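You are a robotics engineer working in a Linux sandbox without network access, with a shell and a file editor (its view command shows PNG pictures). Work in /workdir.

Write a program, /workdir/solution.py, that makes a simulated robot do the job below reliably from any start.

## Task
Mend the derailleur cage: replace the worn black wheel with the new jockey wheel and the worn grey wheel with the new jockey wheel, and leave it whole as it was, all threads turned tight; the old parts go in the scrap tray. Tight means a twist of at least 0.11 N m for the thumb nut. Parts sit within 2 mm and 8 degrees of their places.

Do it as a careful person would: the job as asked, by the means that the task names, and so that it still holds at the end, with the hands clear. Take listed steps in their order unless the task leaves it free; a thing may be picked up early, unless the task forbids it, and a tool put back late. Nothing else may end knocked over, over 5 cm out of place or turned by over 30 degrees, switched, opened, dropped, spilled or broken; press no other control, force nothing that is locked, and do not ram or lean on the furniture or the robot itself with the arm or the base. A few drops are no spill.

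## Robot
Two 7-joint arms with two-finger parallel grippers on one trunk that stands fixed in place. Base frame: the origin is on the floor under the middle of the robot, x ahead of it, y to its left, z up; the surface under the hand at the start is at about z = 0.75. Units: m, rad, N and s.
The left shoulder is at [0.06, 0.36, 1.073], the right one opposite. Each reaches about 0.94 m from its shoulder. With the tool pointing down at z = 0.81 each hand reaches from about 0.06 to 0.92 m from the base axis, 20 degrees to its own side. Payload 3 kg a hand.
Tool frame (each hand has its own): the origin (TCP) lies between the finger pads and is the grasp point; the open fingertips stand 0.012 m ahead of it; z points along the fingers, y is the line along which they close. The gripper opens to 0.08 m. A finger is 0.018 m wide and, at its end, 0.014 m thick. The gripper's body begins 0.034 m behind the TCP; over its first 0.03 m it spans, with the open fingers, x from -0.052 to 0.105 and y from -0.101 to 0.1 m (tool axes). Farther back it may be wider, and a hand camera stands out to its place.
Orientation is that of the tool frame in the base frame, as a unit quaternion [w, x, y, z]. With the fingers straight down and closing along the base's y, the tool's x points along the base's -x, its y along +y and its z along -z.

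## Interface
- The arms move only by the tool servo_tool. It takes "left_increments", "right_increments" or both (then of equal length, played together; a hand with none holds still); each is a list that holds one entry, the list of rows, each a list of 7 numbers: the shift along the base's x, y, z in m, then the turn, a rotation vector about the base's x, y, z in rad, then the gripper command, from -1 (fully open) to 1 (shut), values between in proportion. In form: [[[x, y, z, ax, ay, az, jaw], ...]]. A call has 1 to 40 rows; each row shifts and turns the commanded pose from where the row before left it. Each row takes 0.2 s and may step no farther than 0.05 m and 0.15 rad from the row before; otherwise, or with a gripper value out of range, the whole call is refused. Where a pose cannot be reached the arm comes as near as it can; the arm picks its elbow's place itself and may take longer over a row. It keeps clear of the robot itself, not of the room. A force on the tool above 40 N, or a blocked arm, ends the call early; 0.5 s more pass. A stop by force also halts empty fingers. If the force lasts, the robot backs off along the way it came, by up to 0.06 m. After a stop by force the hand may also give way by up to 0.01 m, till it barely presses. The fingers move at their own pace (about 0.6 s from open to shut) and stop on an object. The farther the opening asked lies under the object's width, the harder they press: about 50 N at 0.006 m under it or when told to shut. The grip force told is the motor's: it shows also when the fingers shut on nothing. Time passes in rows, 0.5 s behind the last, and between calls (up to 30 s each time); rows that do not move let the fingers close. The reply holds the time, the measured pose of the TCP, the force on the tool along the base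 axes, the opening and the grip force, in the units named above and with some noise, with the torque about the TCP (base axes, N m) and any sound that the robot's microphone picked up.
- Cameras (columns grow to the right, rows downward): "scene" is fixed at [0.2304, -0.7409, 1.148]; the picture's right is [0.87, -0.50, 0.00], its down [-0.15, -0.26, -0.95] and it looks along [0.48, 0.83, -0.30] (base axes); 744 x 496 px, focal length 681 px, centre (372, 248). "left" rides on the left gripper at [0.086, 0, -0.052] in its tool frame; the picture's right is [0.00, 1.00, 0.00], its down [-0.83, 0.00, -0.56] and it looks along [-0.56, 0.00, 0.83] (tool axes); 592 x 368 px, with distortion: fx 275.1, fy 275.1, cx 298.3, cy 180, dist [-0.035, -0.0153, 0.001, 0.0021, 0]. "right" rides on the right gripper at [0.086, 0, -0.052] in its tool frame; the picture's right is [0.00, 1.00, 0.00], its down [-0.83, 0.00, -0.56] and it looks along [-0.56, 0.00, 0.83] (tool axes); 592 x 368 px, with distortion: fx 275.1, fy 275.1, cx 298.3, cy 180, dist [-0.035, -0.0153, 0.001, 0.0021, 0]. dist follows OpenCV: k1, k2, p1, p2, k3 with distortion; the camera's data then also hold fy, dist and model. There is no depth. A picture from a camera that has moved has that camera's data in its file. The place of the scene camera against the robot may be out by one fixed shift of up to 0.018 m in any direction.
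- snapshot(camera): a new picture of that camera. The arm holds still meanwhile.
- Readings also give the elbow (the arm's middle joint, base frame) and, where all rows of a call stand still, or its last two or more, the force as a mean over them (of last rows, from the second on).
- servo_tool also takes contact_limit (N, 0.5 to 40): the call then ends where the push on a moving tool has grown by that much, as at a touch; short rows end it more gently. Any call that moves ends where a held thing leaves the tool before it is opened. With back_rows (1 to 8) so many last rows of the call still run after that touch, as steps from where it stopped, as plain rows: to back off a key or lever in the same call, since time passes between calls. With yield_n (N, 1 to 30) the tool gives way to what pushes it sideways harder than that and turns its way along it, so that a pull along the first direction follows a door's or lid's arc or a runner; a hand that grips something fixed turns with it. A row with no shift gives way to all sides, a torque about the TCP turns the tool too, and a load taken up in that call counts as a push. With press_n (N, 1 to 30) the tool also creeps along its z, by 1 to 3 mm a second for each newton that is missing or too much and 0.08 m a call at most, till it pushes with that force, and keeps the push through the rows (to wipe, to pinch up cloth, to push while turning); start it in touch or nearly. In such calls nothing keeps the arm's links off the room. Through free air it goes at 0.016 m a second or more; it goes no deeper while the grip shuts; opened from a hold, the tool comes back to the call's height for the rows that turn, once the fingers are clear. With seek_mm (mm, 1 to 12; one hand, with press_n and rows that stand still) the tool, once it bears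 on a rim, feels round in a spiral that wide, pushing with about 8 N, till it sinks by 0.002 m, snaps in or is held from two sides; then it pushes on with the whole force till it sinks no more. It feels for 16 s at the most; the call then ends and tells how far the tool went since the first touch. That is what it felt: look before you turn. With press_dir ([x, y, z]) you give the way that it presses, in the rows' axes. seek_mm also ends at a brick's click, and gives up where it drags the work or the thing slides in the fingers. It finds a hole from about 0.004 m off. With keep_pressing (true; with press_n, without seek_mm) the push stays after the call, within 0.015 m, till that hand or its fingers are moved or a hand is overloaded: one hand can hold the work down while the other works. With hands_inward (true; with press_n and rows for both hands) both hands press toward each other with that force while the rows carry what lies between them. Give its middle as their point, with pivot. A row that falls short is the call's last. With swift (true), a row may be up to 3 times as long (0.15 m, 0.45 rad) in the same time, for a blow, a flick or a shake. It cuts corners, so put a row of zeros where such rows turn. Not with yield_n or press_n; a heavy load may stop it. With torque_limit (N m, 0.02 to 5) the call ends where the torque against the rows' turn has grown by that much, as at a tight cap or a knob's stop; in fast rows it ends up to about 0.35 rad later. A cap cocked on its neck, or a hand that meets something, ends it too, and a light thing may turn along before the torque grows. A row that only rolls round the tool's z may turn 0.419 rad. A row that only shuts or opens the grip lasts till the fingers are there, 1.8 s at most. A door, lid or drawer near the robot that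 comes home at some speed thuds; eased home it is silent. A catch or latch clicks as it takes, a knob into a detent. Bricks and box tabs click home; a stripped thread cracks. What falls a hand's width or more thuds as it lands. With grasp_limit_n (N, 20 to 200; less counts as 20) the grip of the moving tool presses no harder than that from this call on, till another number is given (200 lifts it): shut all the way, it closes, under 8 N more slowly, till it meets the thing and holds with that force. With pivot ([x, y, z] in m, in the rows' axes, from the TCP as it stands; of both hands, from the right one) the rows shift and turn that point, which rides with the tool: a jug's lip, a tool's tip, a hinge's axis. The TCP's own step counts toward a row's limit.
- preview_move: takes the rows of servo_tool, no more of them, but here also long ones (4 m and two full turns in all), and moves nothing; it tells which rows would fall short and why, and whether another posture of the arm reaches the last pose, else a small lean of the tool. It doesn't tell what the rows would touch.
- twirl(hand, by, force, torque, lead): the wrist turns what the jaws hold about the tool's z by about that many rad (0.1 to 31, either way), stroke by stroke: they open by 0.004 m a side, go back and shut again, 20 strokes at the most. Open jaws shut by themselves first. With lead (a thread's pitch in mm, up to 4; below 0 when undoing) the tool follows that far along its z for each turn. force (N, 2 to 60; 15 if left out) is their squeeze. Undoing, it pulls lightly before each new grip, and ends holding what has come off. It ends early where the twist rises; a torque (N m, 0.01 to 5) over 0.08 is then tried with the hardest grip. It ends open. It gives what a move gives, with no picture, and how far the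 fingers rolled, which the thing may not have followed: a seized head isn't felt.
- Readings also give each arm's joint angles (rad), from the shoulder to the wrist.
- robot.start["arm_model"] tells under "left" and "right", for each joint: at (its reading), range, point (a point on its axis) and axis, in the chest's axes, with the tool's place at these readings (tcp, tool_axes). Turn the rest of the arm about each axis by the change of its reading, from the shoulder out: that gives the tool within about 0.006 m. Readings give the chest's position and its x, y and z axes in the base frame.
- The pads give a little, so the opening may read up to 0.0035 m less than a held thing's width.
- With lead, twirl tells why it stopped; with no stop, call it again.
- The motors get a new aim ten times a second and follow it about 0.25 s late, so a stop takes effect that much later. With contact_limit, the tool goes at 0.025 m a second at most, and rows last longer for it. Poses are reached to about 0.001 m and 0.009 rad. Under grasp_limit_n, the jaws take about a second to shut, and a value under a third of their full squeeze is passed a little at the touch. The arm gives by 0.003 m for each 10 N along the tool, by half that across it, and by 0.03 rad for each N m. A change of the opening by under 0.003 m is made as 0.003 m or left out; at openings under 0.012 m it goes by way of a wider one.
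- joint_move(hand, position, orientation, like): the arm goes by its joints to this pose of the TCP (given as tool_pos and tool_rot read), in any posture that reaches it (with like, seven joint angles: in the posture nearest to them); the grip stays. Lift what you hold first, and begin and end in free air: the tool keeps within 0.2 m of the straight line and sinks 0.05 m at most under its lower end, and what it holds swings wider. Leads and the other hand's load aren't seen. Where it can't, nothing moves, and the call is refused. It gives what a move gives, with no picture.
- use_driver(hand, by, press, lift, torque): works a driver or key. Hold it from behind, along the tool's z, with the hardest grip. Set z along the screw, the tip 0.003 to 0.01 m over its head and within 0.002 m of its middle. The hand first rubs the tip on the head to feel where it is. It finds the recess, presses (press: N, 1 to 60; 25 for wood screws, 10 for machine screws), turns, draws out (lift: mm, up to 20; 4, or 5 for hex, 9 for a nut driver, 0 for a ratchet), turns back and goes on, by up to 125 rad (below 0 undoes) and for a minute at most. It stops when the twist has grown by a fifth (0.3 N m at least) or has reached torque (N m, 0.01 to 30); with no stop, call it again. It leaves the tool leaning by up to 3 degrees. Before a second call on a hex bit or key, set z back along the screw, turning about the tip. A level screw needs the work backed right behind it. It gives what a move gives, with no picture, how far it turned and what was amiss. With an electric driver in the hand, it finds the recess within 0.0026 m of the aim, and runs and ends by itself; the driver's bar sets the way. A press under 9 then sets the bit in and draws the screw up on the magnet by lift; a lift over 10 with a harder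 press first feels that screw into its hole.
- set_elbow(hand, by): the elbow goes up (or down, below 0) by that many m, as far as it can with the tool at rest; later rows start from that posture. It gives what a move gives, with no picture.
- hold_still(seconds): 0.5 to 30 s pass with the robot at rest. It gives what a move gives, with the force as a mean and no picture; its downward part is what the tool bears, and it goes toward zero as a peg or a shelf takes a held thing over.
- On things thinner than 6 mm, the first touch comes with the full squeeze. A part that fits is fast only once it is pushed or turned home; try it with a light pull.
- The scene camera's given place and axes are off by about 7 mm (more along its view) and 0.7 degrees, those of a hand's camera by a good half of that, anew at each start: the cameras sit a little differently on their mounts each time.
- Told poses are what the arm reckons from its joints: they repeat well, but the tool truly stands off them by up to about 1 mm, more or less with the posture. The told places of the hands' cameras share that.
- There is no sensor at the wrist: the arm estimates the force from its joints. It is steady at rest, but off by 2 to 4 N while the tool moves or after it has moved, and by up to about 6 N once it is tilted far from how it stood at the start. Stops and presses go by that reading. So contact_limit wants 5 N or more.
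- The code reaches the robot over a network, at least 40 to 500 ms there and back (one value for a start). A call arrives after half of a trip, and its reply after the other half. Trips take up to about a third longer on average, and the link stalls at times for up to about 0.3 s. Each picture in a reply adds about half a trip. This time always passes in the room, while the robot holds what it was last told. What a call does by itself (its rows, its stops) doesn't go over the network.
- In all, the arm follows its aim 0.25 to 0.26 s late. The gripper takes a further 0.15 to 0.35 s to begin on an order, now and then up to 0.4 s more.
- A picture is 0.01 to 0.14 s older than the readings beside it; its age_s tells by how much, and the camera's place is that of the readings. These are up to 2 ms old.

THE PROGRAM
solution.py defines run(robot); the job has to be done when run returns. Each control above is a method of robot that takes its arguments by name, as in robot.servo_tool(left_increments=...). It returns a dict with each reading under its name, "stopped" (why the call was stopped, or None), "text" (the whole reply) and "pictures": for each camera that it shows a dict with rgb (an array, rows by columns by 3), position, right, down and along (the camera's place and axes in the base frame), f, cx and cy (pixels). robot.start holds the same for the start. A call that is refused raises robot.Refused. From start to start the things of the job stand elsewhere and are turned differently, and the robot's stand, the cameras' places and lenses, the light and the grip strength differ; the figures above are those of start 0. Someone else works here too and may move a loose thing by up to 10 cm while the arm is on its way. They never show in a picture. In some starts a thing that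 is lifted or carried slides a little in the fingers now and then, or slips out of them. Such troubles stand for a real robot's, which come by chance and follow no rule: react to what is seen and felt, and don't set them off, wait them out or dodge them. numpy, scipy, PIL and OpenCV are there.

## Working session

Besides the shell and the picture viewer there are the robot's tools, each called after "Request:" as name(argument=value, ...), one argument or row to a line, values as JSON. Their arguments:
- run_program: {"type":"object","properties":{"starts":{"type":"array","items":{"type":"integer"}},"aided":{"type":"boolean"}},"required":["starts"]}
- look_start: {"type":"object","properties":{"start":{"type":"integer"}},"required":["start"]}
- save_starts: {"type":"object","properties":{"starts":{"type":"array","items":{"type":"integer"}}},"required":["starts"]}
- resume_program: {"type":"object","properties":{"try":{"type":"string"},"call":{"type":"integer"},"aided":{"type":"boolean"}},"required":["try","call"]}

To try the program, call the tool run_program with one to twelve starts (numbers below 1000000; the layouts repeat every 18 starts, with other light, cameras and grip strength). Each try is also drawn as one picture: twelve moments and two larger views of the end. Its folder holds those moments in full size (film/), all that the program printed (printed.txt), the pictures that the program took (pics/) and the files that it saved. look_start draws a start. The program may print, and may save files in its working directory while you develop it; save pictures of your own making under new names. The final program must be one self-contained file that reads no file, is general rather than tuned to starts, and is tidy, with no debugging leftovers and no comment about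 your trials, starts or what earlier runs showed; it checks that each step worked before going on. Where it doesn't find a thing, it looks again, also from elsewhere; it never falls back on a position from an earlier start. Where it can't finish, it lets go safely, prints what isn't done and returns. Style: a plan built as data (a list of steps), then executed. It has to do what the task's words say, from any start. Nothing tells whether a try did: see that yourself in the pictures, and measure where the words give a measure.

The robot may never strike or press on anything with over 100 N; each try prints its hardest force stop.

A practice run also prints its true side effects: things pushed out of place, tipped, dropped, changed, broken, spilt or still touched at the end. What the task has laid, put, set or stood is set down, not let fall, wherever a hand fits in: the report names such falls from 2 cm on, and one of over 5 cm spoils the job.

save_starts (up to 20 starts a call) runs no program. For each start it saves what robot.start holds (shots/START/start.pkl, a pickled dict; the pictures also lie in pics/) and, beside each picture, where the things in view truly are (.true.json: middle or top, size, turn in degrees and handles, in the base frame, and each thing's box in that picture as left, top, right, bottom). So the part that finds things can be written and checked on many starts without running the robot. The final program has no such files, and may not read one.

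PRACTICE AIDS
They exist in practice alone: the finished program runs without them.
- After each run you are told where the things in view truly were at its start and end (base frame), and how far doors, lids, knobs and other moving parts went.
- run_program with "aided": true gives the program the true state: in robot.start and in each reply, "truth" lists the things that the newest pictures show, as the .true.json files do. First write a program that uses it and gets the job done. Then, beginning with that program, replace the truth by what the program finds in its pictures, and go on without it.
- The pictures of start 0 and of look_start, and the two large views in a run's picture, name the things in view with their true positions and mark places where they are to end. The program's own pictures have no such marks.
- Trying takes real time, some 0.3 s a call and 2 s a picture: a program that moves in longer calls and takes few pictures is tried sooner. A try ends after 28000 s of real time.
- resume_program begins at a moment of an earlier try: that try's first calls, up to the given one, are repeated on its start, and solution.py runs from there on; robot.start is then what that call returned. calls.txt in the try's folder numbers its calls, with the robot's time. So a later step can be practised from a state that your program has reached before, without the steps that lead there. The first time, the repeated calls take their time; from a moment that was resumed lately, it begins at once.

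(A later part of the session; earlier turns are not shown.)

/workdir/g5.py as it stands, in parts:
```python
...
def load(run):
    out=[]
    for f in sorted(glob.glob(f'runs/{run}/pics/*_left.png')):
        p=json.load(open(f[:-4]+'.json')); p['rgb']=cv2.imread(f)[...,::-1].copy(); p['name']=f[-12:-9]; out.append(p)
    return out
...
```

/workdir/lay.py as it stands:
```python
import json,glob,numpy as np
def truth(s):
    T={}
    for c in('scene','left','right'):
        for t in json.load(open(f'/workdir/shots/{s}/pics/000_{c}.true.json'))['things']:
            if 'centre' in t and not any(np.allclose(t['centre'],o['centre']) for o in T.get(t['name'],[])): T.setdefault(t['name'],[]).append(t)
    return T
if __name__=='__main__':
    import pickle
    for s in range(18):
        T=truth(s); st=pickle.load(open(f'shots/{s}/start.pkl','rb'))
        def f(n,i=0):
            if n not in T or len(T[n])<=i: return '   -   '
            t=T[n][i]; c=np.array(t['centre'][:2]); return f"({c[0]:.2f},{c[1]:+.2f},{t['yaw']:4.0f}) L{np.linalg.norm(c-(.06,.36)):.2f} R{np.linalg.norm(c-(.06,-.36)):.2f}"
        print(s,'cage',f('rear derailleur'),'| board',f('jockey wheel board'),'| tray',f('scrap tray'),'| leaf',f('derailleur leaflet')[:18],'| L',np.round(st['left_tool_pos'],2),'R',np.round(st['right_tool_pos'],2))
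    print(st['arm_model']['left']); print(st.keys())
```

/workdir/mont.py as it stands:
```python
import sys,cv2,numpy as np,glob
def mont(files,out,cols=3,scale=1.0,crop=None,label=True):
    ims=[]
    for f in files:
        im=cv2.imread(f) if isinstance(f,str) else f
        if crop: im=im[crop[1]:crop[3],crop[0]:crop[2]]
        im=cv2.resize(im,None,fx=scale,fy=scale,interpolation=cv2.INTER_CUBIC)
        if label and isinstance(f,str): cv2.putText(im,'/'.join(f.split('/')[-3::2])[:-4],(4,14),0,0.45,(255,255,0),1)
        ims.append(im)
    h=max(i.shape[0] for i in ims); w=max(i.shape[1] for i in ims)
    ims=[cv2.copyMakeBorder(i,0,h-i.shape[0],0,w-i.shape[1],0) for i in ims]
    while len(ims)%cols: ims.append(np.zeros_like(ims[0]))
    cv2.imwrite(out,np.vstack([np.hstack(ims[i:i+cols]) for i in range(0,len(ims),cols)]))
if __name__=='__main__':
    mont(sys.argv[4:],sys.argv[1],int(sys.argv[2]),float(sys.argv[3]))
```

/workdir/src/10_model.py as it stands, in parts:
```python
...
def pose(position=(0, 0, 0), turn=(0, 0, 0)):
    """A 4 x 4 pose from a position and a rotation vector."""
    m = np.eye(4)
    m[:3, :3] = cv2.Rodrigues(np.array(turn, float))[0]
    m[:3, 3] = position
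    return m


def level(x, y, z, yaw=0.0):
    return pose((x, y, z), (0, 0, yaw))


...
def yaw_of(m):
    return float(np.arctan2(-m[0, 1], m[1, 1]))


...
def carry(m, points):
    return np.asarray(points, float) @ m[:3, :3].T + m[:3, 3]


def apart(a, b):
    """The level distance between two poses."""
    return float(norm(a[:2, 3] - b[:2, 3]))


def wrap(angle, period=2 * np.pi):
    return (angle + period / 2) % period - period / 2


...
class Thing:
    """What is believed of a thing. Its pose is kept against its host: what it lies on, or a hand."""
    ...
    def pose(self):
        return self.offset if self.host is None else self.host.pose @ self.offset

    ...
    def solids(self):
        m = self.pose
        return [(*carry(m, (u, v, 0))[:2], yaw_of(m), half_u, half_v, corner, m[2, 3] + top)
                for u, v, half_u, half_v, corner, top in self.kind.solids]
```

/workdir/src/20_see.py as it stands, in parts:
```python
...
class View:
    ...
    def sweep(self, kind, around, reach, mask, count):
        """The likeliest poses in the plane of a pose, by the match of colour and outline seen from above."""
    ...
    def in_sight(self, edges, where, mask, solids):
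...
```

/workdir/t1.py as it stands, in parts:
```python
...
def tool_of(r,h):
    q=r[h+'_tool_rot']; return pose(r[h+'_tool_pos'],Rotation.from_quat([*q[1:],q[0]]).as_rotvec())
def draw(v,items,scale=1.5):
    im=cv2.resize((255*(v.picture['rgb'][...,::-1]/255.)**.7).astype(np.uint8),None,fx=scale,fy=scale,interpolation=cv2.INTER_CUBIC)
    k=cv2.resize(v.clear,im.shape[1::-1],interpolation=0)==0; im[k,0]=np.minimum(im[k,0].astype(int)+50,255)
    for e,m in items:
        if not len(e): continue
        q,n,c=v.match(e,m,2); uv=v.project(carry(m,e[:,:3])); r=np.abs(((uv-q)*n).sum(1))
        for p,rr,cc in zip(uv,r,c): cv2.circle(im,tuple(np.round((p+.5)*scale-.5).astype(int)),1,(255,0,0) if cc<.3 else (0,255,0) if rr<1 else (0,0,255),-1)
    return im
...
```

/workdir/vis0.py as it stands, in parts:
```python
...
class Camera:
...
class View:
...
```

```bash
cd /workdir; python - <<'E'
import pickle,glob,numpy as np
for f in sorted(glob.glob('runs/*/log.pkl')):
    L=pickle.load(open(f,'rb'))
    print(f,len(L),[ (l.get('tag')) for l in L][:60] if isinstance(L,list) else L.keys())
print(pickle.load(open('tmp/cal.pkl','rb')))
L=pickle.load(open('runs/005_start0/log.pkl','rb'))
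for t in L[0]['truth']: print(t)
print({k:v for k,v in L[0]['pic'].items() if k!='rgb'})
E
for d in runs/*; do echo $d $(ls $d/pics 2>/dev/null| wc -l); done
```

```text
runs/002_start0/log.pkl 12 [None, None, None, None, None, None, None, None, None, None, None, None]
runs/003_start0/log.pkl 13 ['', '', '', '', '', '', '', '', '', '', '', '', '']
runs/004_start0/log.pkl 7 ['', '', '', '', '', '', '']
runs/004_start4/log.pkl 6 ['', '', '', '', '', '']
runs/005_start0/log.pkl 47 ['', '', '', '', '', '', '', '', '', '', '', '', '', '', '', '', '', '', '', '', '', '', '', '', '', '', '', '', '', '', '', '', '', '', '', '', '', '', '', '', '', 'geo', 'geo', 'geo', 'geo', 'geo', 'geo']
runs/005_start10/log.pkl 47 ['', '', '', '', '', '', '', '', '', '', '', '', '', '', '', '', '', '', '', '', '', '', '', '', '', '', '', '', '', '', '', '', '', '', '', '', '', '', '', '', '', 'geo', 'geo', 'geo', 'geo', 'geo', 'geo']
runs/005_start4/log.pkl 47 ['', '', '', '', '', '', '', '', '', '', '', '', '', '', '', '', '', '', '', '', '', '', '', '', '', '', '', '', '', '', '', '', '', '', '', '', '', '', '', '', '', 'geo', 'geo', 'geo', 'geo', 'geo', 'geo']
runs/006_start0/log.pkl 19 ['', '', '', '', '', '', '', '', '', '', '', '', '', '', '', '', '', '', '']
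runs/006_start10/log.pkl 25 ['', '', '', '', '', '', '', '', '', '', '', '', '', '', '', '', '', '', '', '', '', '', '', '', '']
runs/006_start14/log.pkl 25 ['', '', '', '', '', '', '', '', '', '', '', '', '', '', '', '', '', '', '', '', '', '', '', '', '']
runs/006_start15/log.pkl 18 ['', '', '', '', '', '', '', '', '', '', '', '', '', '', '', '', '', '']
runs/006_start3/log.pkl 6 ['', '', '', '', '', '']
runs/006_start4/log.pkl 23 ['', '', '', '', '', '', '', '', '', '', '', '', '', '', '', '', '', '', '', '', '', '', '']
{'005_start0': (array([ 0.00104483, -0.00197021, -0.00572098, -0.00095287,  0.0008054 ,
       -0.00768281]), array([[ 0.21988545,  0.9755257 ,  0.        ,  0.66928412],
       [-0.9755257 ,  0.21988545, -0.        ,  0.15924449],
       [-0.        ,  0.        ,  1.        ,  0.75      ],
       [ 0.        ,  0.        ,  0.        ,  1.        ]])), '005_start4': (array([ 0.00174448, -0.00109341,  0.00183928, -0.00181795, -0.00252859,
       -0.00022138]), array([[-0.38877087,  0.92133447,  0.        ,  0.57160019],
       [-0.92133447, -0.38877087, -0.        ,  0.20307326],
       [-0.        ,  0.        ,  1.        ,  0.75      ],
       [ 0.        ,  0.        ,  0.        ,  1.        ]])), '005_start10': (array([ 0.00104249, -0.00131292,  0.0015008 ,  0.00286131,  0.00503316,
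       -0.00129982]), array([[-0.10754488,  0.99420023,  0.        ,  0.6252303 ],
       [-0.99420023, -0.10754488, -0.        ,  0.09318959],
       [-0.        ,  0.        ,  1.        ,  0.75      ],
       [ 0.        ,  0.        ,  0.        ,  1.        ]]))}
{'name': 'rear derailleur', 'centre': [0.669, 0.159, 0.789], 'size': [0.15, 0.12, 0.078], 'yaw': -77.0, 'tilt': 0, 'foot_top_z': [0.75, 0.827]}
{'name': 'new jockey wheel', 'centre': [0.641, 0.465, 0.771], 'size': [0.049, 0.049, 0.009], 'yaw': -81.0, 'tilt': 0, 'foot_top_z': [0.767, 0.776]}
{'name': 'new jockey wheel', 'centre': [0.654, 0.374, 0.771], 'size': [0.049, 0.049, 0.009], 'yaw': -81.0, 'tilt': 0, 'foot_top_z': [0.767, 0.776]}
{'name': 'cage plate', 'centre': [0.669, 0.159, 0.817], 'size': [0.101, 0.027, 0.002], 'yaw': -77.0, 'tilt': 0, 'foot_top_z': [0.815, 0.818]}
{'name': 'thumb nut', 'centre': [0.661, 0.195, 0.823], 'size': [0.018, 0.018, 0.01], 'yaw': 179.0, 'tilt': 0, 'foot_top_z': [0.818, 0.828]}
{'name': 'thumb nut', 'centre': [0.677, 0.123, 0.823], 'size': [0.018, 0.018, 0.01], 'yaw': -77.0, 'tilt': 0, 'foot_top_z': [0.818, 0.828]}
{'name': 'worn black wheel', 'centre': [0.661, 0.195, 0.81], 'size': [0.048, 0.048, 0.009], 'yaw': -77.0, 'tilt': 0, 'foot_top_z': [0.806, 0.815]}
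{'name': 'worn grey wheel', 'centre': [0.677, 0.122, 0.81], 'size': [0.048, 0.048, 0.009], 'yaw': -77.0, 'tilt': 0, 'foot_top_z': [0.806, 0.815]}
{'name': 'scrap tray', 'top': [0.536, -0.055, 0.754], 'size': [0.142, 0.102], 'yaw': -83.0}
{'name': 'box spanner', 'centre': [0.825, 0.132, 0.767], 'size': [0.209, 0.024, 0.064], 'yaw': -66.0, 'tilt': 97, 'foot_top_z': [0.745, 0.79]}
{'name': 'pliers handle', 'centre': [0.831, 0.039, 0.755], 'moves': 'turns', 'axis': [0.0, 0.0, -1.0], 'pivot': [0.855, 0.038, 0.755], 'now': -0.0, 'shut_open': [-6.0, 32.0]}
{'name': 'jockey wheel board', 'centre': [0.563, 0.408, 0.76], 'size': [0.2, 0.25, 0.021], 'yaw': -81.0, 'tilt': 0, 'foot_top_z': [0.75, 0.771]}
{'name': 'pliers', 'centre': [0.823, 0.035, 0.755], 'size': [0.03, 0.19, 0.011], 'yaw': -83.0, 'tilt': 0, 'foot_top_z': [0.749, 0.761]}
{'name': 'scrap tray', 'centre': [0.536, -0.055, 0.764], 'size': [0.15, 0.11, 0.028], 'yaw': -83.0, 'tilt': 0, 'foot_top_z': [0.75, 0.778]}
{'name': 'crank bolt', 'centre': [0.954, 0.163, 0.761], 'size': [0.024, 0.024, 0.023], 'yaw': -83.0, 'tilt': 180, 'foot_top_z': [0.75, 0.773]}
{'name': 'ninth length of chain', 'centre': [0.966, 0.312, 0.754], 'moves': 'turns', 'axis': [0.0, 0.0, 1.0], 'pivot': [0.958, 0.336, 0.754], 'now': -0.0, 'shut_open': [-100.0, 100.0]}
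{'position': array([0.6277, 0.1155, 0.8853]), 'right': array([-0.9228,  0.3852, -0.0022]), 'down': array([0.3172, 0.7634, 0.5626]), 'along': array([ 0.2184,  0.5185, -0.8267]), 'f': 275.1, 'cx': 298.3, 'cy': 180.0, 'fy': 275.1, 'dist': array([-0.035 , -0.0153,  0.001 ,  0.0021,  0.    ]), 'model': 'radial', 'age_s': 0.024}
runs/002_start0 30
runs/003_start0 32
runs/004_start0 20
runs/004_start4 18
runs/005_start0 100
runs/005_start10 100
runs/005_start4 100
runs/006_start0 44
runs/006_start10 56
runs/006_start14 56
runs/006_start15 42
runs/006_start3 18
runs/006_start4 52
runs/007_start0 32
runs/007_start10 32
runs/007_start14 40
runs/007_start15 62
runs/007_start3 62
runs/007_start4 40
```

```bash
cd /workdir; cat > t2.py <<'E'
from t1 import *
cal=pickle.load(open('tmp/cal.pkl','rb'))
KIND={'rear derailleur':CAGE,'jockey wheel board':BOARD,'scrap tray':TRAY,'thumb nut':NUT,'cage plate':PLATE,'new jockey wheel':NEW_WHEEL,'worn black wheel':WORN_WHEEL,'worn grey wheel':WORN_WHEEL}
def things_of(tr):
    out=[]
    for t in tr:
        if t['name'] in KIND and 'centre' in t:
            K=KIND[t['name']]; hh={NUT:.005,PLATE:.00125,NEW_WHEEL:.0047,WORN_WHEEL:.0047}.get(K)
            z=TABLE if hh is None else t['centre'][2]-hh
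            th=Thing(t['name'],K,None,level(*t['centre'][:2],z,np.radians(t['yaw']))); th.tilt=t['tilt']; out.append(th)
    return out
def views(run):
    L=pickle.load(open(f'runs/{run}/log.pkl','rb')); S=run.split('start')[1]
    st=pickle.load(open(f'shots/{S}/start.pkl','rb'))
    cam=Camera(st['pictures']['left']); cam.error=cal['005_start'+S][0]
    for i,l in enumerate(L):
        r=l['reading']
        if 'dist' not in l['pic']: continue
        th=things_of(l['truth']); tool=tool_of(r,'left'); load=None
        if r['left_finger_force']>3:
            c=[t for t in th if t.kind.width and norm(t.pose[:3,3]-tool[:3,3])<.03]
            load=min(c,key=lambda t:norm(t.pose[:3,3]-tool[:3,3])) if c else None
        yield i,View(l['pic'],cam,tool,r['left_gripper_width'],load),th,load
if __name__=='__main__':
  rng=np.random.default_rng(0); ims=[]
  for run in sys.argv[1:]:
    for i,v,th,load in views(run):
        out=f'{run} {i:2d} z{v.tool[2,3]:.3f} load {load and load.name[:9]}'; items=[]
        for t in th:
            if not t.kind.width or t is load or apart(t.pose,v.tool)>.06 or t.tilt>5: continue
            sol=np.array([s for o in th if o is not t and o is not load for s in o.solids()])
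            g=level(*rng.normal(0,.003,2),0)@t.pose
            res=[]
            for c in v.sweep(t.kind,g,0.008,v.clear,2):
                e=v.in_sight(t.kind.edges,c,v.clear,sol)
                if len(e)<10: continue
                F=fit([(v,e)],c,np.eye(4),(.003,.003,.0005,0,0,.1 if t.kind.period else 0),(4,3,2,2)); res.append((F,e))
            if not res: out+=f' | {t.name[:10]} none'; continue
            F,e=max(res,key=lambda r:r[0].agreement); items.append((e,F.pose))
            out+=f" | {t.name[:10]} {F.agreement:.2f}/{F.firmness:.0f}/{len(e)/len(t.kind.edges):.1f} d{np.round((F.pose[:3,3]-t.pose[:3,3])*1e3,1)}"
        print(out)
        cv2.imwrite(f'tmp/v_{run}_{i:02d}.png',draw(v,items))
E
time python t2.py 005_start0
```

```text
005_start0  0 z0.833 load thumb nut | cage plate 0.97/28/0.7 d[-0.2 -0.3 -0.6] | worn black 0.63/13/0.2 d[-0.9 -6.6 -0. ]
005_start0  1 z0.835 load thumb nut | cage plate 0.98/28/0.7 d[-0.1 -0.1 -0.6] | worn black 0.67/11/0.1 d[-1.  -6.3  0.2]
005_start0  2 z0.838 load thumb nut | cage plate 1.00/28/0.7 d[-0.1 -0.9 -0.5] | worn black 0.56/11/0.2 d[-0.8 -6.1  0. ]
005_start0  3 z0.838 load thumb nut | cage plate 0.97/28/0.7 d[-0.1 -0.6 -0.5] | worn black 0.43/8/0.1 d[ 3.5 -7.6 -0. ]
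005_start0  4 z0.853 load thumb nut | cage plate 0.90/33/0.9 d[-0.1 -0.9 -0.5] | worn black 0.78/19/0.2 d[-0.4 -0.4  0.6]
005_start0  5 z0.773 load thumb nut
005_start0  6 z0.803 load None | thumb nut 0.93/35/0.8 d[-0.2 -0.8  0. ]
005_start0  7 z0.832 load thumb nut | cage plate 0.38/7/0.5 d[-8.7  1.  -0.1] | worn grey  0.49/15/0.2 d[ 1.3 -2.2 -0.3]
005_start0  8 z0.834 load thumb nut | cage plate 0.31/5/0.5 d[-12.3   1.8   0.1] | worn grey  0.64/16/0.3 d[-0.7 -0.7  0.5]
005_start0  9 z0.836 load thumb nut | cage plate 0.21/3/0.5 d[-12.6   4.8  -0.1] | worn grey  0.69/22/0.3 d[-0.8 -0.5  0.6]
005_start0 10 z0.837 load thumb nut | cage plate 0.28/4/0.5 d[-7.5  6.5  0.1] | worn grey  0.62/19/0.3 d[-0.9 -0.7  0.5]
005_start0 11 z0.852 load thumb nut | cage plate 0.39/4/0.5 d[-4.1 -4.9 -0.2] | worn grey  0.65/28/0.3 d[-0.  -0.1  0.7]
005_start0 12 z0.773 load thumb nut
005_start0 13 z0.803 load None | thumb nut 0.94/36/0.8 d[-0.8 -0.6 -0. ]
005_start0 14 z0.863 load None | thumb nut 0.99/38/0.8 d[-0.8 -0.7 -0.2]
005_start0 15 z0.871 load None | cage plate 0.86/35/1.0 d[-0.7 -0.6 -0. ] | worn black 0.76/30/0.3 d[-0.8  0.4  0.5]
005_start0 16 z0.850 load None | cage plate 0.90/32/1.0 d[ 0.1 -0.6 -0.1] | worn black 0.89/40/0.3 d[-0.2  0.4  1. ] | worn grey  0.47/8/0.2 d[ 4.2 -5.2  0.2]
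005_start0 17 z0.824 load None | cage plate 0.85/34/1.0 d[-0.2  0.9  0.7] | worn black 0.92/42/0.3 d[-0.2  0.8  1.4] | worn grey  0.67/1/0.0 d[-12.4   5.6  -0.1]
005_start0 18 z0.824 load cage plat | worn black 0.37/11/0.3 d[ 1.4  5.7 -0.2] | worn grey  none
005_start0 19 z0.844 load cage plat | worn black 0.77/35/0.3 d[-0.3  0.5  0.9] | worn grey  none
005_start0 20 z0.863 load cage plat | worn black 0.72/53/0.5 d[-0.1  0.2  0.7] | worn grey  none
005_start0 21 z0.790 load cage plat
005_start0 22 z0.780 load cage plat
005_start0 23 z0.809 load None
005_start0 24 z0.870 load None | worn black 0.74/73/0.6 d[-0.3  0.5  0.5] | worn grey  0.55/52/0.6 d[-0.6 -0.7 -0. ]
005_start0 25 z0.850 load None | worn black 0.75/69/0.6 d[-0.   0.4  0.4]
005_start0 26 z0.818 load None | worn black 0.75/73/0.6 d[-0.3  0.3  0.4]
005_start0 27 z0.817 load worn blac
005_start0 28 z0.843 load worn blac
005_start0 29 z0.861 load worn blac
005_start0 30 z0.771 load worn blac
005_start0 31 z0.872 load None | worn black 0.85/85/0.6 d[-1.1 -0.4  0.2]
005_start0 32 z0.870 load None | worn grey  0.65/61/0.6 d[-0.2  0.7  0.3]
005_start0 33 z0.851 load None | worn grey  0.61/56/0.6 d[-0.3 -0.2  0.1]
005_start0 34 z0.818 load None | worn grey  0.67/64/0.6 d[-0.6  0.5  0.6]
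005_start0 35 z0.818 load worn grey
005_start0 36 z0.844 load worn grey
005_start0 37 z0.861 load worn grey
005_start0 38 z0.790 load worn grey
005_start0 39 z0.889 load None | worn grey  0.93/89/0.6 d[-0.6 -0.   0.2]
005_start0 40 z0.870 load None
005_start0 41 z0.856 load None
005_start0 42 z0.856 load None
005_start0 43 z0.856 load None
005_start0 44 z0.856 load None
005_start0 45 z0.856 load None
005_start0 46 z0.856 load None
real	0m4.377s
user	0m4.010s
sys	0m0.361s
```

```bash
cd /workdir; python mont.py tmp/m.png 2 1 tmp/v_005_start0_{07,11,14,15,24,32}.png
```

```text
(no output)
```

View /workdir/tmp/m.png

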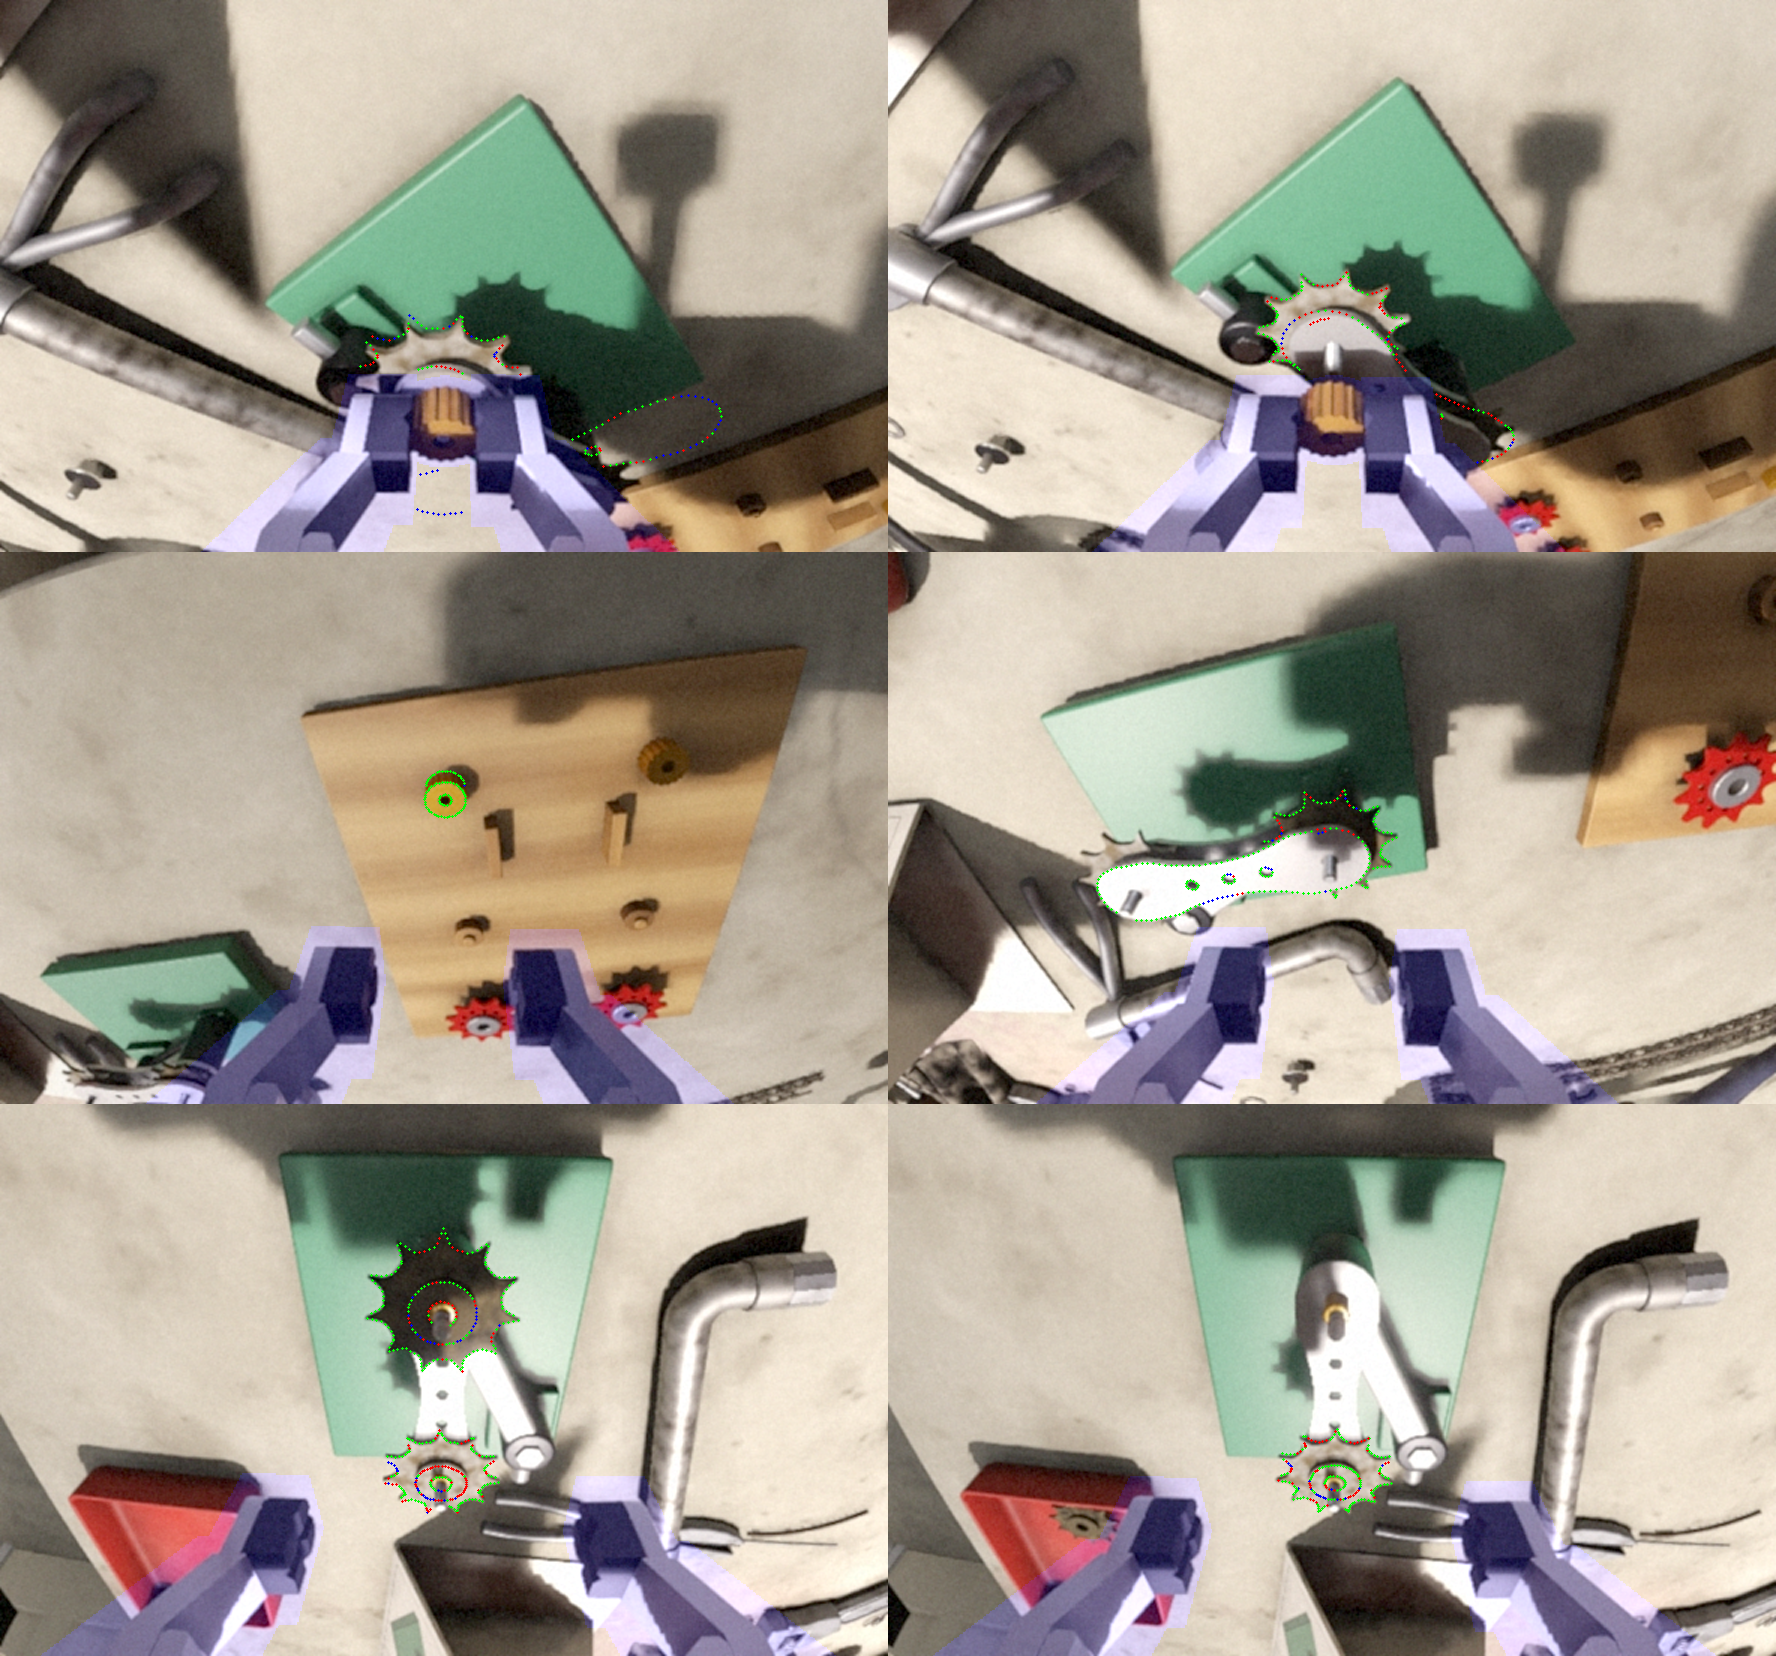

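```bash
cd /workdir; cat > t3.py <<'E'
from t2 import *
rng=np.random.default_rng(0)
for run in sys.argv[1:]:
    C=cal['005_start'+run.split('start')[1]][1]
    for i,v,th,load in views(run):
        if apart(v.tool,C)>.1: continue
        sol=np.array([s for o in th if o is not load for s in o.solids()])
        g=C@level(*rng.normal(0,.003,2),0,rng.normal(0,.03)); res=[]
        for c in v.sweep(CAGE,g,0.01,v.clear,1):
            e=v.in_sight(CAGE.edges,c,v.clear,sol)
            if len(e)<10: continue
            F=fit([(v,e)],c,np.eye(4),(.005,.005,0,0,0,.1),(6,4,2,2)); res.append((F,e))
        if not res: print(run,i,'none'); continue
        F,e=res[0]
        u=min((-STUD,STUD),key=lambda u:norm(carry(C,(u,0,0))[:2]-v.tool[:2,3]))
        P=F.pose if abs(wrap(yaw_of(F.pose)-yaw_of(C)))<1.5 else F.pose@level(0,0,0,np.pi)
        print(f'{run} {i:2d} z{v.tool[2,3]:.3f} relyaw {wrap(yaw_of(v.tool)-yaw_of(C)):+.1f} u{u:+.3f} {F.agreement:.2f}/{F.firmness:.0f}/{len(e)/len(CAGE.edges):.2f}',np.round((carry(P,(u,0,0))-carry(C,(u,0,0)))[:2]*1e3,1),round(wrap(yaw_of(P)-yaw_of(C)),4))
        cv2.imwrite(f'tmp/v_{run}_{i:02d}.png',draw(v,[(e,F.pose)]))
E
time python t3.py 005_start0 005_start4 006_start10
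```

```text
005_start0  0 z0.833 relyaw +2.5 u-0.037 0.04/1/0.21 [-40.  -14.6] 0.9697
005_start0  1 z0.835 relyaw +2.5 u-0.037 0.90/17/0.18 [-0.4 -0.4] 0.0005
005_start0  2 z0.838 relyaw +2.5 u-0.037 0.96/19/0.18 [-0.3 -0.1] -0.0005
005_start0  3 z0.838 relyaw +2.5 u-0.037 0.90/16/0.18 [-0.3  0.2] -0.0012
005_start0  4 z0.853 relyaw +2.5 u-0.037 0.92/24/0.27 [-0.3 -0.1] 0.0008
005_start0  7 z0.832 relyaw +2.5 u+0.037 0.90/42/0.35 [-0.3  0.2] 0.0008
005_start0  8 z0.834 relyaw +2.5 u+0.037 0.95/42/0.35 [-0.   0.2] 0.0011
005_start0  9 z0.836 relyaw +2.5 u+0.037 0.92/41/0.35 [-0.1  0.4] 0.0025
005_start0 10 z0.837 relyaw +2.5 u+0.037 0.91/40/0.34 [-0.   0.3] 0.0017
005_start0 11 z0.852 relyaw +2.5 u+0.037 0.96/41/0.34 [0.  0.4] 0.002
005_start0 15 z0.871 relyaw +1.3 u-0.037 0.75/24/0.33 [0.8 0. ] 0.0074
005_start0 16 z0.850 relyaw +0.0 u+0.037 0.89/28/0.38 [ 0.4 -1.6] 0.0022
005_start0 17 z0.824 relyaw +0.0 u-0.037 0.88/13/0.29 [ 0.4 -2.2] 0.0027
005_start0 18 z0.824 relyaw +0.0 u-0.037 0.66/8/0.40 [-0.9  3.1] 0.003
005_start0 19 z0.844 relyaw +0.0 u-0.037 0.75/11/0.39 [-0.2 -0.3] 0.0026
005_start0 20 z0.863 relyaw +0.0 u-0.037 0.91/23/0.37 [ 0.2 -1.7] 0.0025
005_start0 24 z0.870 relyaw +0.0 u-0.037 0.84/17/0.37 [ 0.1 -1.4] 0.0024
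005_start0 25 z0.850 relyaw +0.0 u-0.037 0.93/43/0.45 [ 0.1 -0. ] 0.0022
005_start0 26 z0.818 relyaw +0.0 u-0.037 0.75/24/0.29 [-0.1 -0.6] 0.0043
005_start0 27 z0.817 relyaw +0.0 u-0.037 0.58/8/0.27 [-1.9  8.1] 0.0004
005_start0 28 z0.843 relyaw +0.0 u-0.037 0.64/5/0.31 [-1.9  9.7] -0.0009
005_start0 32 z0.870 relyaw +0.0 u-0.037 0.89/8/0.31 [0.1 0.5] -0.0001
005_start0 33 z0.851 relyaw +0.0 u+0.037 0.81/6/0.25 [0.3 0.2] 0.0021
005_start0 34 z0.818 relyaw +0.0 u+0.037 0.82/8/0.25 [ 0.2 -0.6] 0.0025
005_start0 35 z0.818 relyaw +0.0 u+0.037 0.23/3/0.29 [-56.7  18.4] -1.598
005_start0 36 z0.844 relyaw +0.0 u+0.037 0.88/14/0.28 [ 0.  -0.2] -0.0011
005_start0 40 z0.870 relyaw +0.0 u-0.037 0.79/27/0.44 [ 0.3 -1.4] -0.0005
005_start0 41 z0.856 relyaw +0.0 u+0.037 0.08/3/0.32 [-40.2   9.1] -1.2317
005_start0 42 z0.856 relyaw +0.0 u-0.037 0.76/23/0.44 [-0.   0.6] 0.0012
005_start0 43 z0.856 relyaw +1.6 u-0.037 0.87/27/0.31 [-0.3  0.1] -0.0001
005_start0 44 z0.856 relyaw +1.6 u-0.037 0.88/47/0.44 [ 0.1 -0.1] -0.0003
005_start0 45 z0.856 relyaw -1.6 u-0.037 0.94/37/0.34 [-0.1  0.2] 0.0016
005_start0 46 z0.856 relyaw -1.6 u-0.037 0.91/48/0.43 [-0.3 -0.2] 0.0008
005_start4  0 z0.831 relyaw +3.1 u-0.037 0.50/11/0.31 [ 39.2 -41. ] -1.5754
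005_start4  1 z0.834 relyaw -3.1 u-0.037 0.81/0/0.26 [4.1 9. ] -0.0043
005_start4  2 z0.836 relyaw +3.1 u-0.037 0.74/0/0.27 [ 6.  13.7] -0.0026
005_start4  3 z0.836 relyaw -3.1 u-0.037 0.43/9/0.30 [-56.5  -0.1] 1.5692
005_start4  4 z0.852 relyaw +3.1 u-0.037 0.75/0/0.27 [3.3 7.5] -0.001
005_start4  7 z0.832 relyaw +3.0 u+0.037 0.93/30/0.32 [0.1 0.7] -0.001
005_start4  8 z0.834 relyaw +3.0 u+0.037 0.98/33/0.32 [0.  0.3] -0.0012
005_start4  9 z0.836 relyaw +3.0 u+0.037 0.96/31/0.31 [0.2 0.5] -0.0003
005_start4 10 z0.837 relyaw +3.0 u+0.037 0.99/31/0.32 [-0.   0.7] -0.0015
005_start4 11 z0.852 relyaw +3.0 u+0.037 1.00/31/0.33 [0.2 0.5] -0.0009
005_start4 15 z0.870 relyaw +2.0 u-0.037 0.94/1/0.12 [ 4.2 -2.2] -0.004
005_start4 16 z0.851 relyaw -0.0 u-0.037 0.97/6/0.29 [ 0.1 -0.4] -0.0002
005_start4 17 z0.825 relyaw +0.0 u+0.037 0.88/21/0.35 [0.1 0.1] -0.0007
005_start4 18 z0.825 relyaw +0.0 u-0.037 0.72/0/0.32 [3.1 7. ] -0.0013
005_start4 19 z0.844 relyaw +0.0 u-0.037 0.79/1/0.32 [3.2 7.1] -0.0
005_start4 20 z0.864 relyaw +0.0 u-0.037 0.84/16/0.39 [0.2 0. ] 0.0004
005_start4 24 z0.870 relyaw +0.0 u-0.037 0.89/16/0.37 [0.3 0. ] -0.0003
005_start4 25 z0.850 relyaw +0.0 u-0.037 0.93/43/0.46 [0.1 0.4] -0.0
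005_start4 26 z0.818 relyaw +0.0 u-0.037 0.90/31/0.29 [0.1 0.3] 0.0022
005_start4 27 z0.818 relyaw +0.0 u-0.037 0.59/6/0.26 [3.7 8.4] 0.0004
005_start4 28 z0.843 relyaw +0.0 u-0.037 0.30/11/0.32 [-55.4  -0.6] 1.5972
005_start4 32 z0.870 relyaw -0.0 u-0.037 0.94/9/0.32 [0.1 0.2] 0.0013
005_start4 33 z0.850 relyaw +0.0 u+0.037 0.97/6/0.24 [0.1 0.2] -0.0002
005_start4 34 z0.817 relyaw +0.0 u+0.037 0.16/1/0.28 [35.4  8.7] 1.5679
005_start4 35 z0.817 relyaw +0.0 u+0.037 0.15/0/0.32 [44.5  6.9] 1.5441
005_start4 36 z0.843 relyaw +0.0 u+0.037 0.93/15/0.28 [-0.1 -0.1] -0.001
005_start4 40 z0.870 relyaw +0.0 u-0.037 0.98/16/0.33 [0.1 0.5] 0.0013
005_start4 41 z0.856 relyaw +0.0 u+0.037 0.99/17/0.26 [0.3 0.2] -0.0014
005_start4 42 z0.856 relyaw +0.0 u-0.037 0.93/38/0.44 [0.2 0.1] 0.0
005_start4 43 z0.856 relyaw +1.6 u-0.037 0.52/3/0.34 [17.8 -7.9] -0.0006
005_start4 44 z0.856 relyaw +1.6 u-0.037 0.53/0/0.37 [-15.    6.4] -0.0002
005_start4 45 z0.856 relyaw -1.6 u-0.037 0.97/37/0.32 [0. 0.] -0.0002
005_start4 46 z0.856 relyaw -1.6 u-0.037 0.96/57/0.50 [-0.1  0. ] -0.0001
006_start10  0 z0.836 relyaw +3.0 u-0.037 0.81/1/0.26 [1.1 9.4] -0.0046
006_start10  2 z0.837 relyaw +2.9 u+0.037 1.00/36/0.32 [-0.4 -0.2] -0.0055
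006_start10  4 z0.849 relyaw -0.0 u-0.037 0.82/27/0.38 [-0.1 -1.6] -0.0003
006_start10  5 z0.823 relyaw +0.0 u-0.037 0.60/7/0.40 [-0.   3.4] 0.0002
006_start10  6 z0.823 relyaw +0.0 u-0.037 0.74/19/0.38 [-0.3 -0.2] -0.0012
006_start10  7 z0.823 relyaw +0.0 u-0.037 0.74/18/0.40 [-0.3 -0.2] -0.0019
006_start10  8 z0.822 relyaw +0.0 u-0.037 0.77/15/0.38 [-0.4 -0.4] 0.0019
006_start10  9 z0.822 relyaw -0.0 u-0.037 0.79/21/0.40 [-0.3 -0.5] -0.0004
006_start10 10 z0.821 relyaw -0.0 u-0.037 0.75/23/0.38 [-0.7 -2.2] -0.0006
006_start10 13 z0.870 relyaw +0.0 u-0.037 0.95/9/0.31 [-0.1 -1.5] -0.004
006_start10 14 z0.818 relyaw +0.0 u-0.037 0.44/8/0.26 [ 0.8 11.5] 0.0041
006_start10 15 z0.818 relyaw +0.0 u-0.037 0.38/2/0.27 [ 1.2 15. ] 0.0064
006_start10 16 z0.818 relyaw +0.0 u-0.037 0.33/4/0.27 [ 1.6 13.5] -0.0183
006_start10 17 z0.818 relyaw +0.0 u-0.037 0.50/9/0.27 [ 1.  12.5] 0.0045
006_start10 18 z0.818 relyaw +0.0 u-0.037 0.42/6/0.27 [0.6 7.7] 0.0114
006_start10 19 z0.827 relyaw +0.0 u-0.037 0.53/2/0.28 [ 1.3 12.5] -0.0064
006_start10 24 z0.870 relyaw +0.0 u+0.037 0.98/14/0.32 [-0.7 -1.6] -0.0028
real	0m8.494s
user	0m8.461s
sys	0m0.279s
```

```bash
cd /workdir; python mont.py tmp/m.png 2 1 tmp/v_005_start0_{16,24,28,41}.png tmp/v_005_start4_{04,43}.png
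```

```text
(no output)
```

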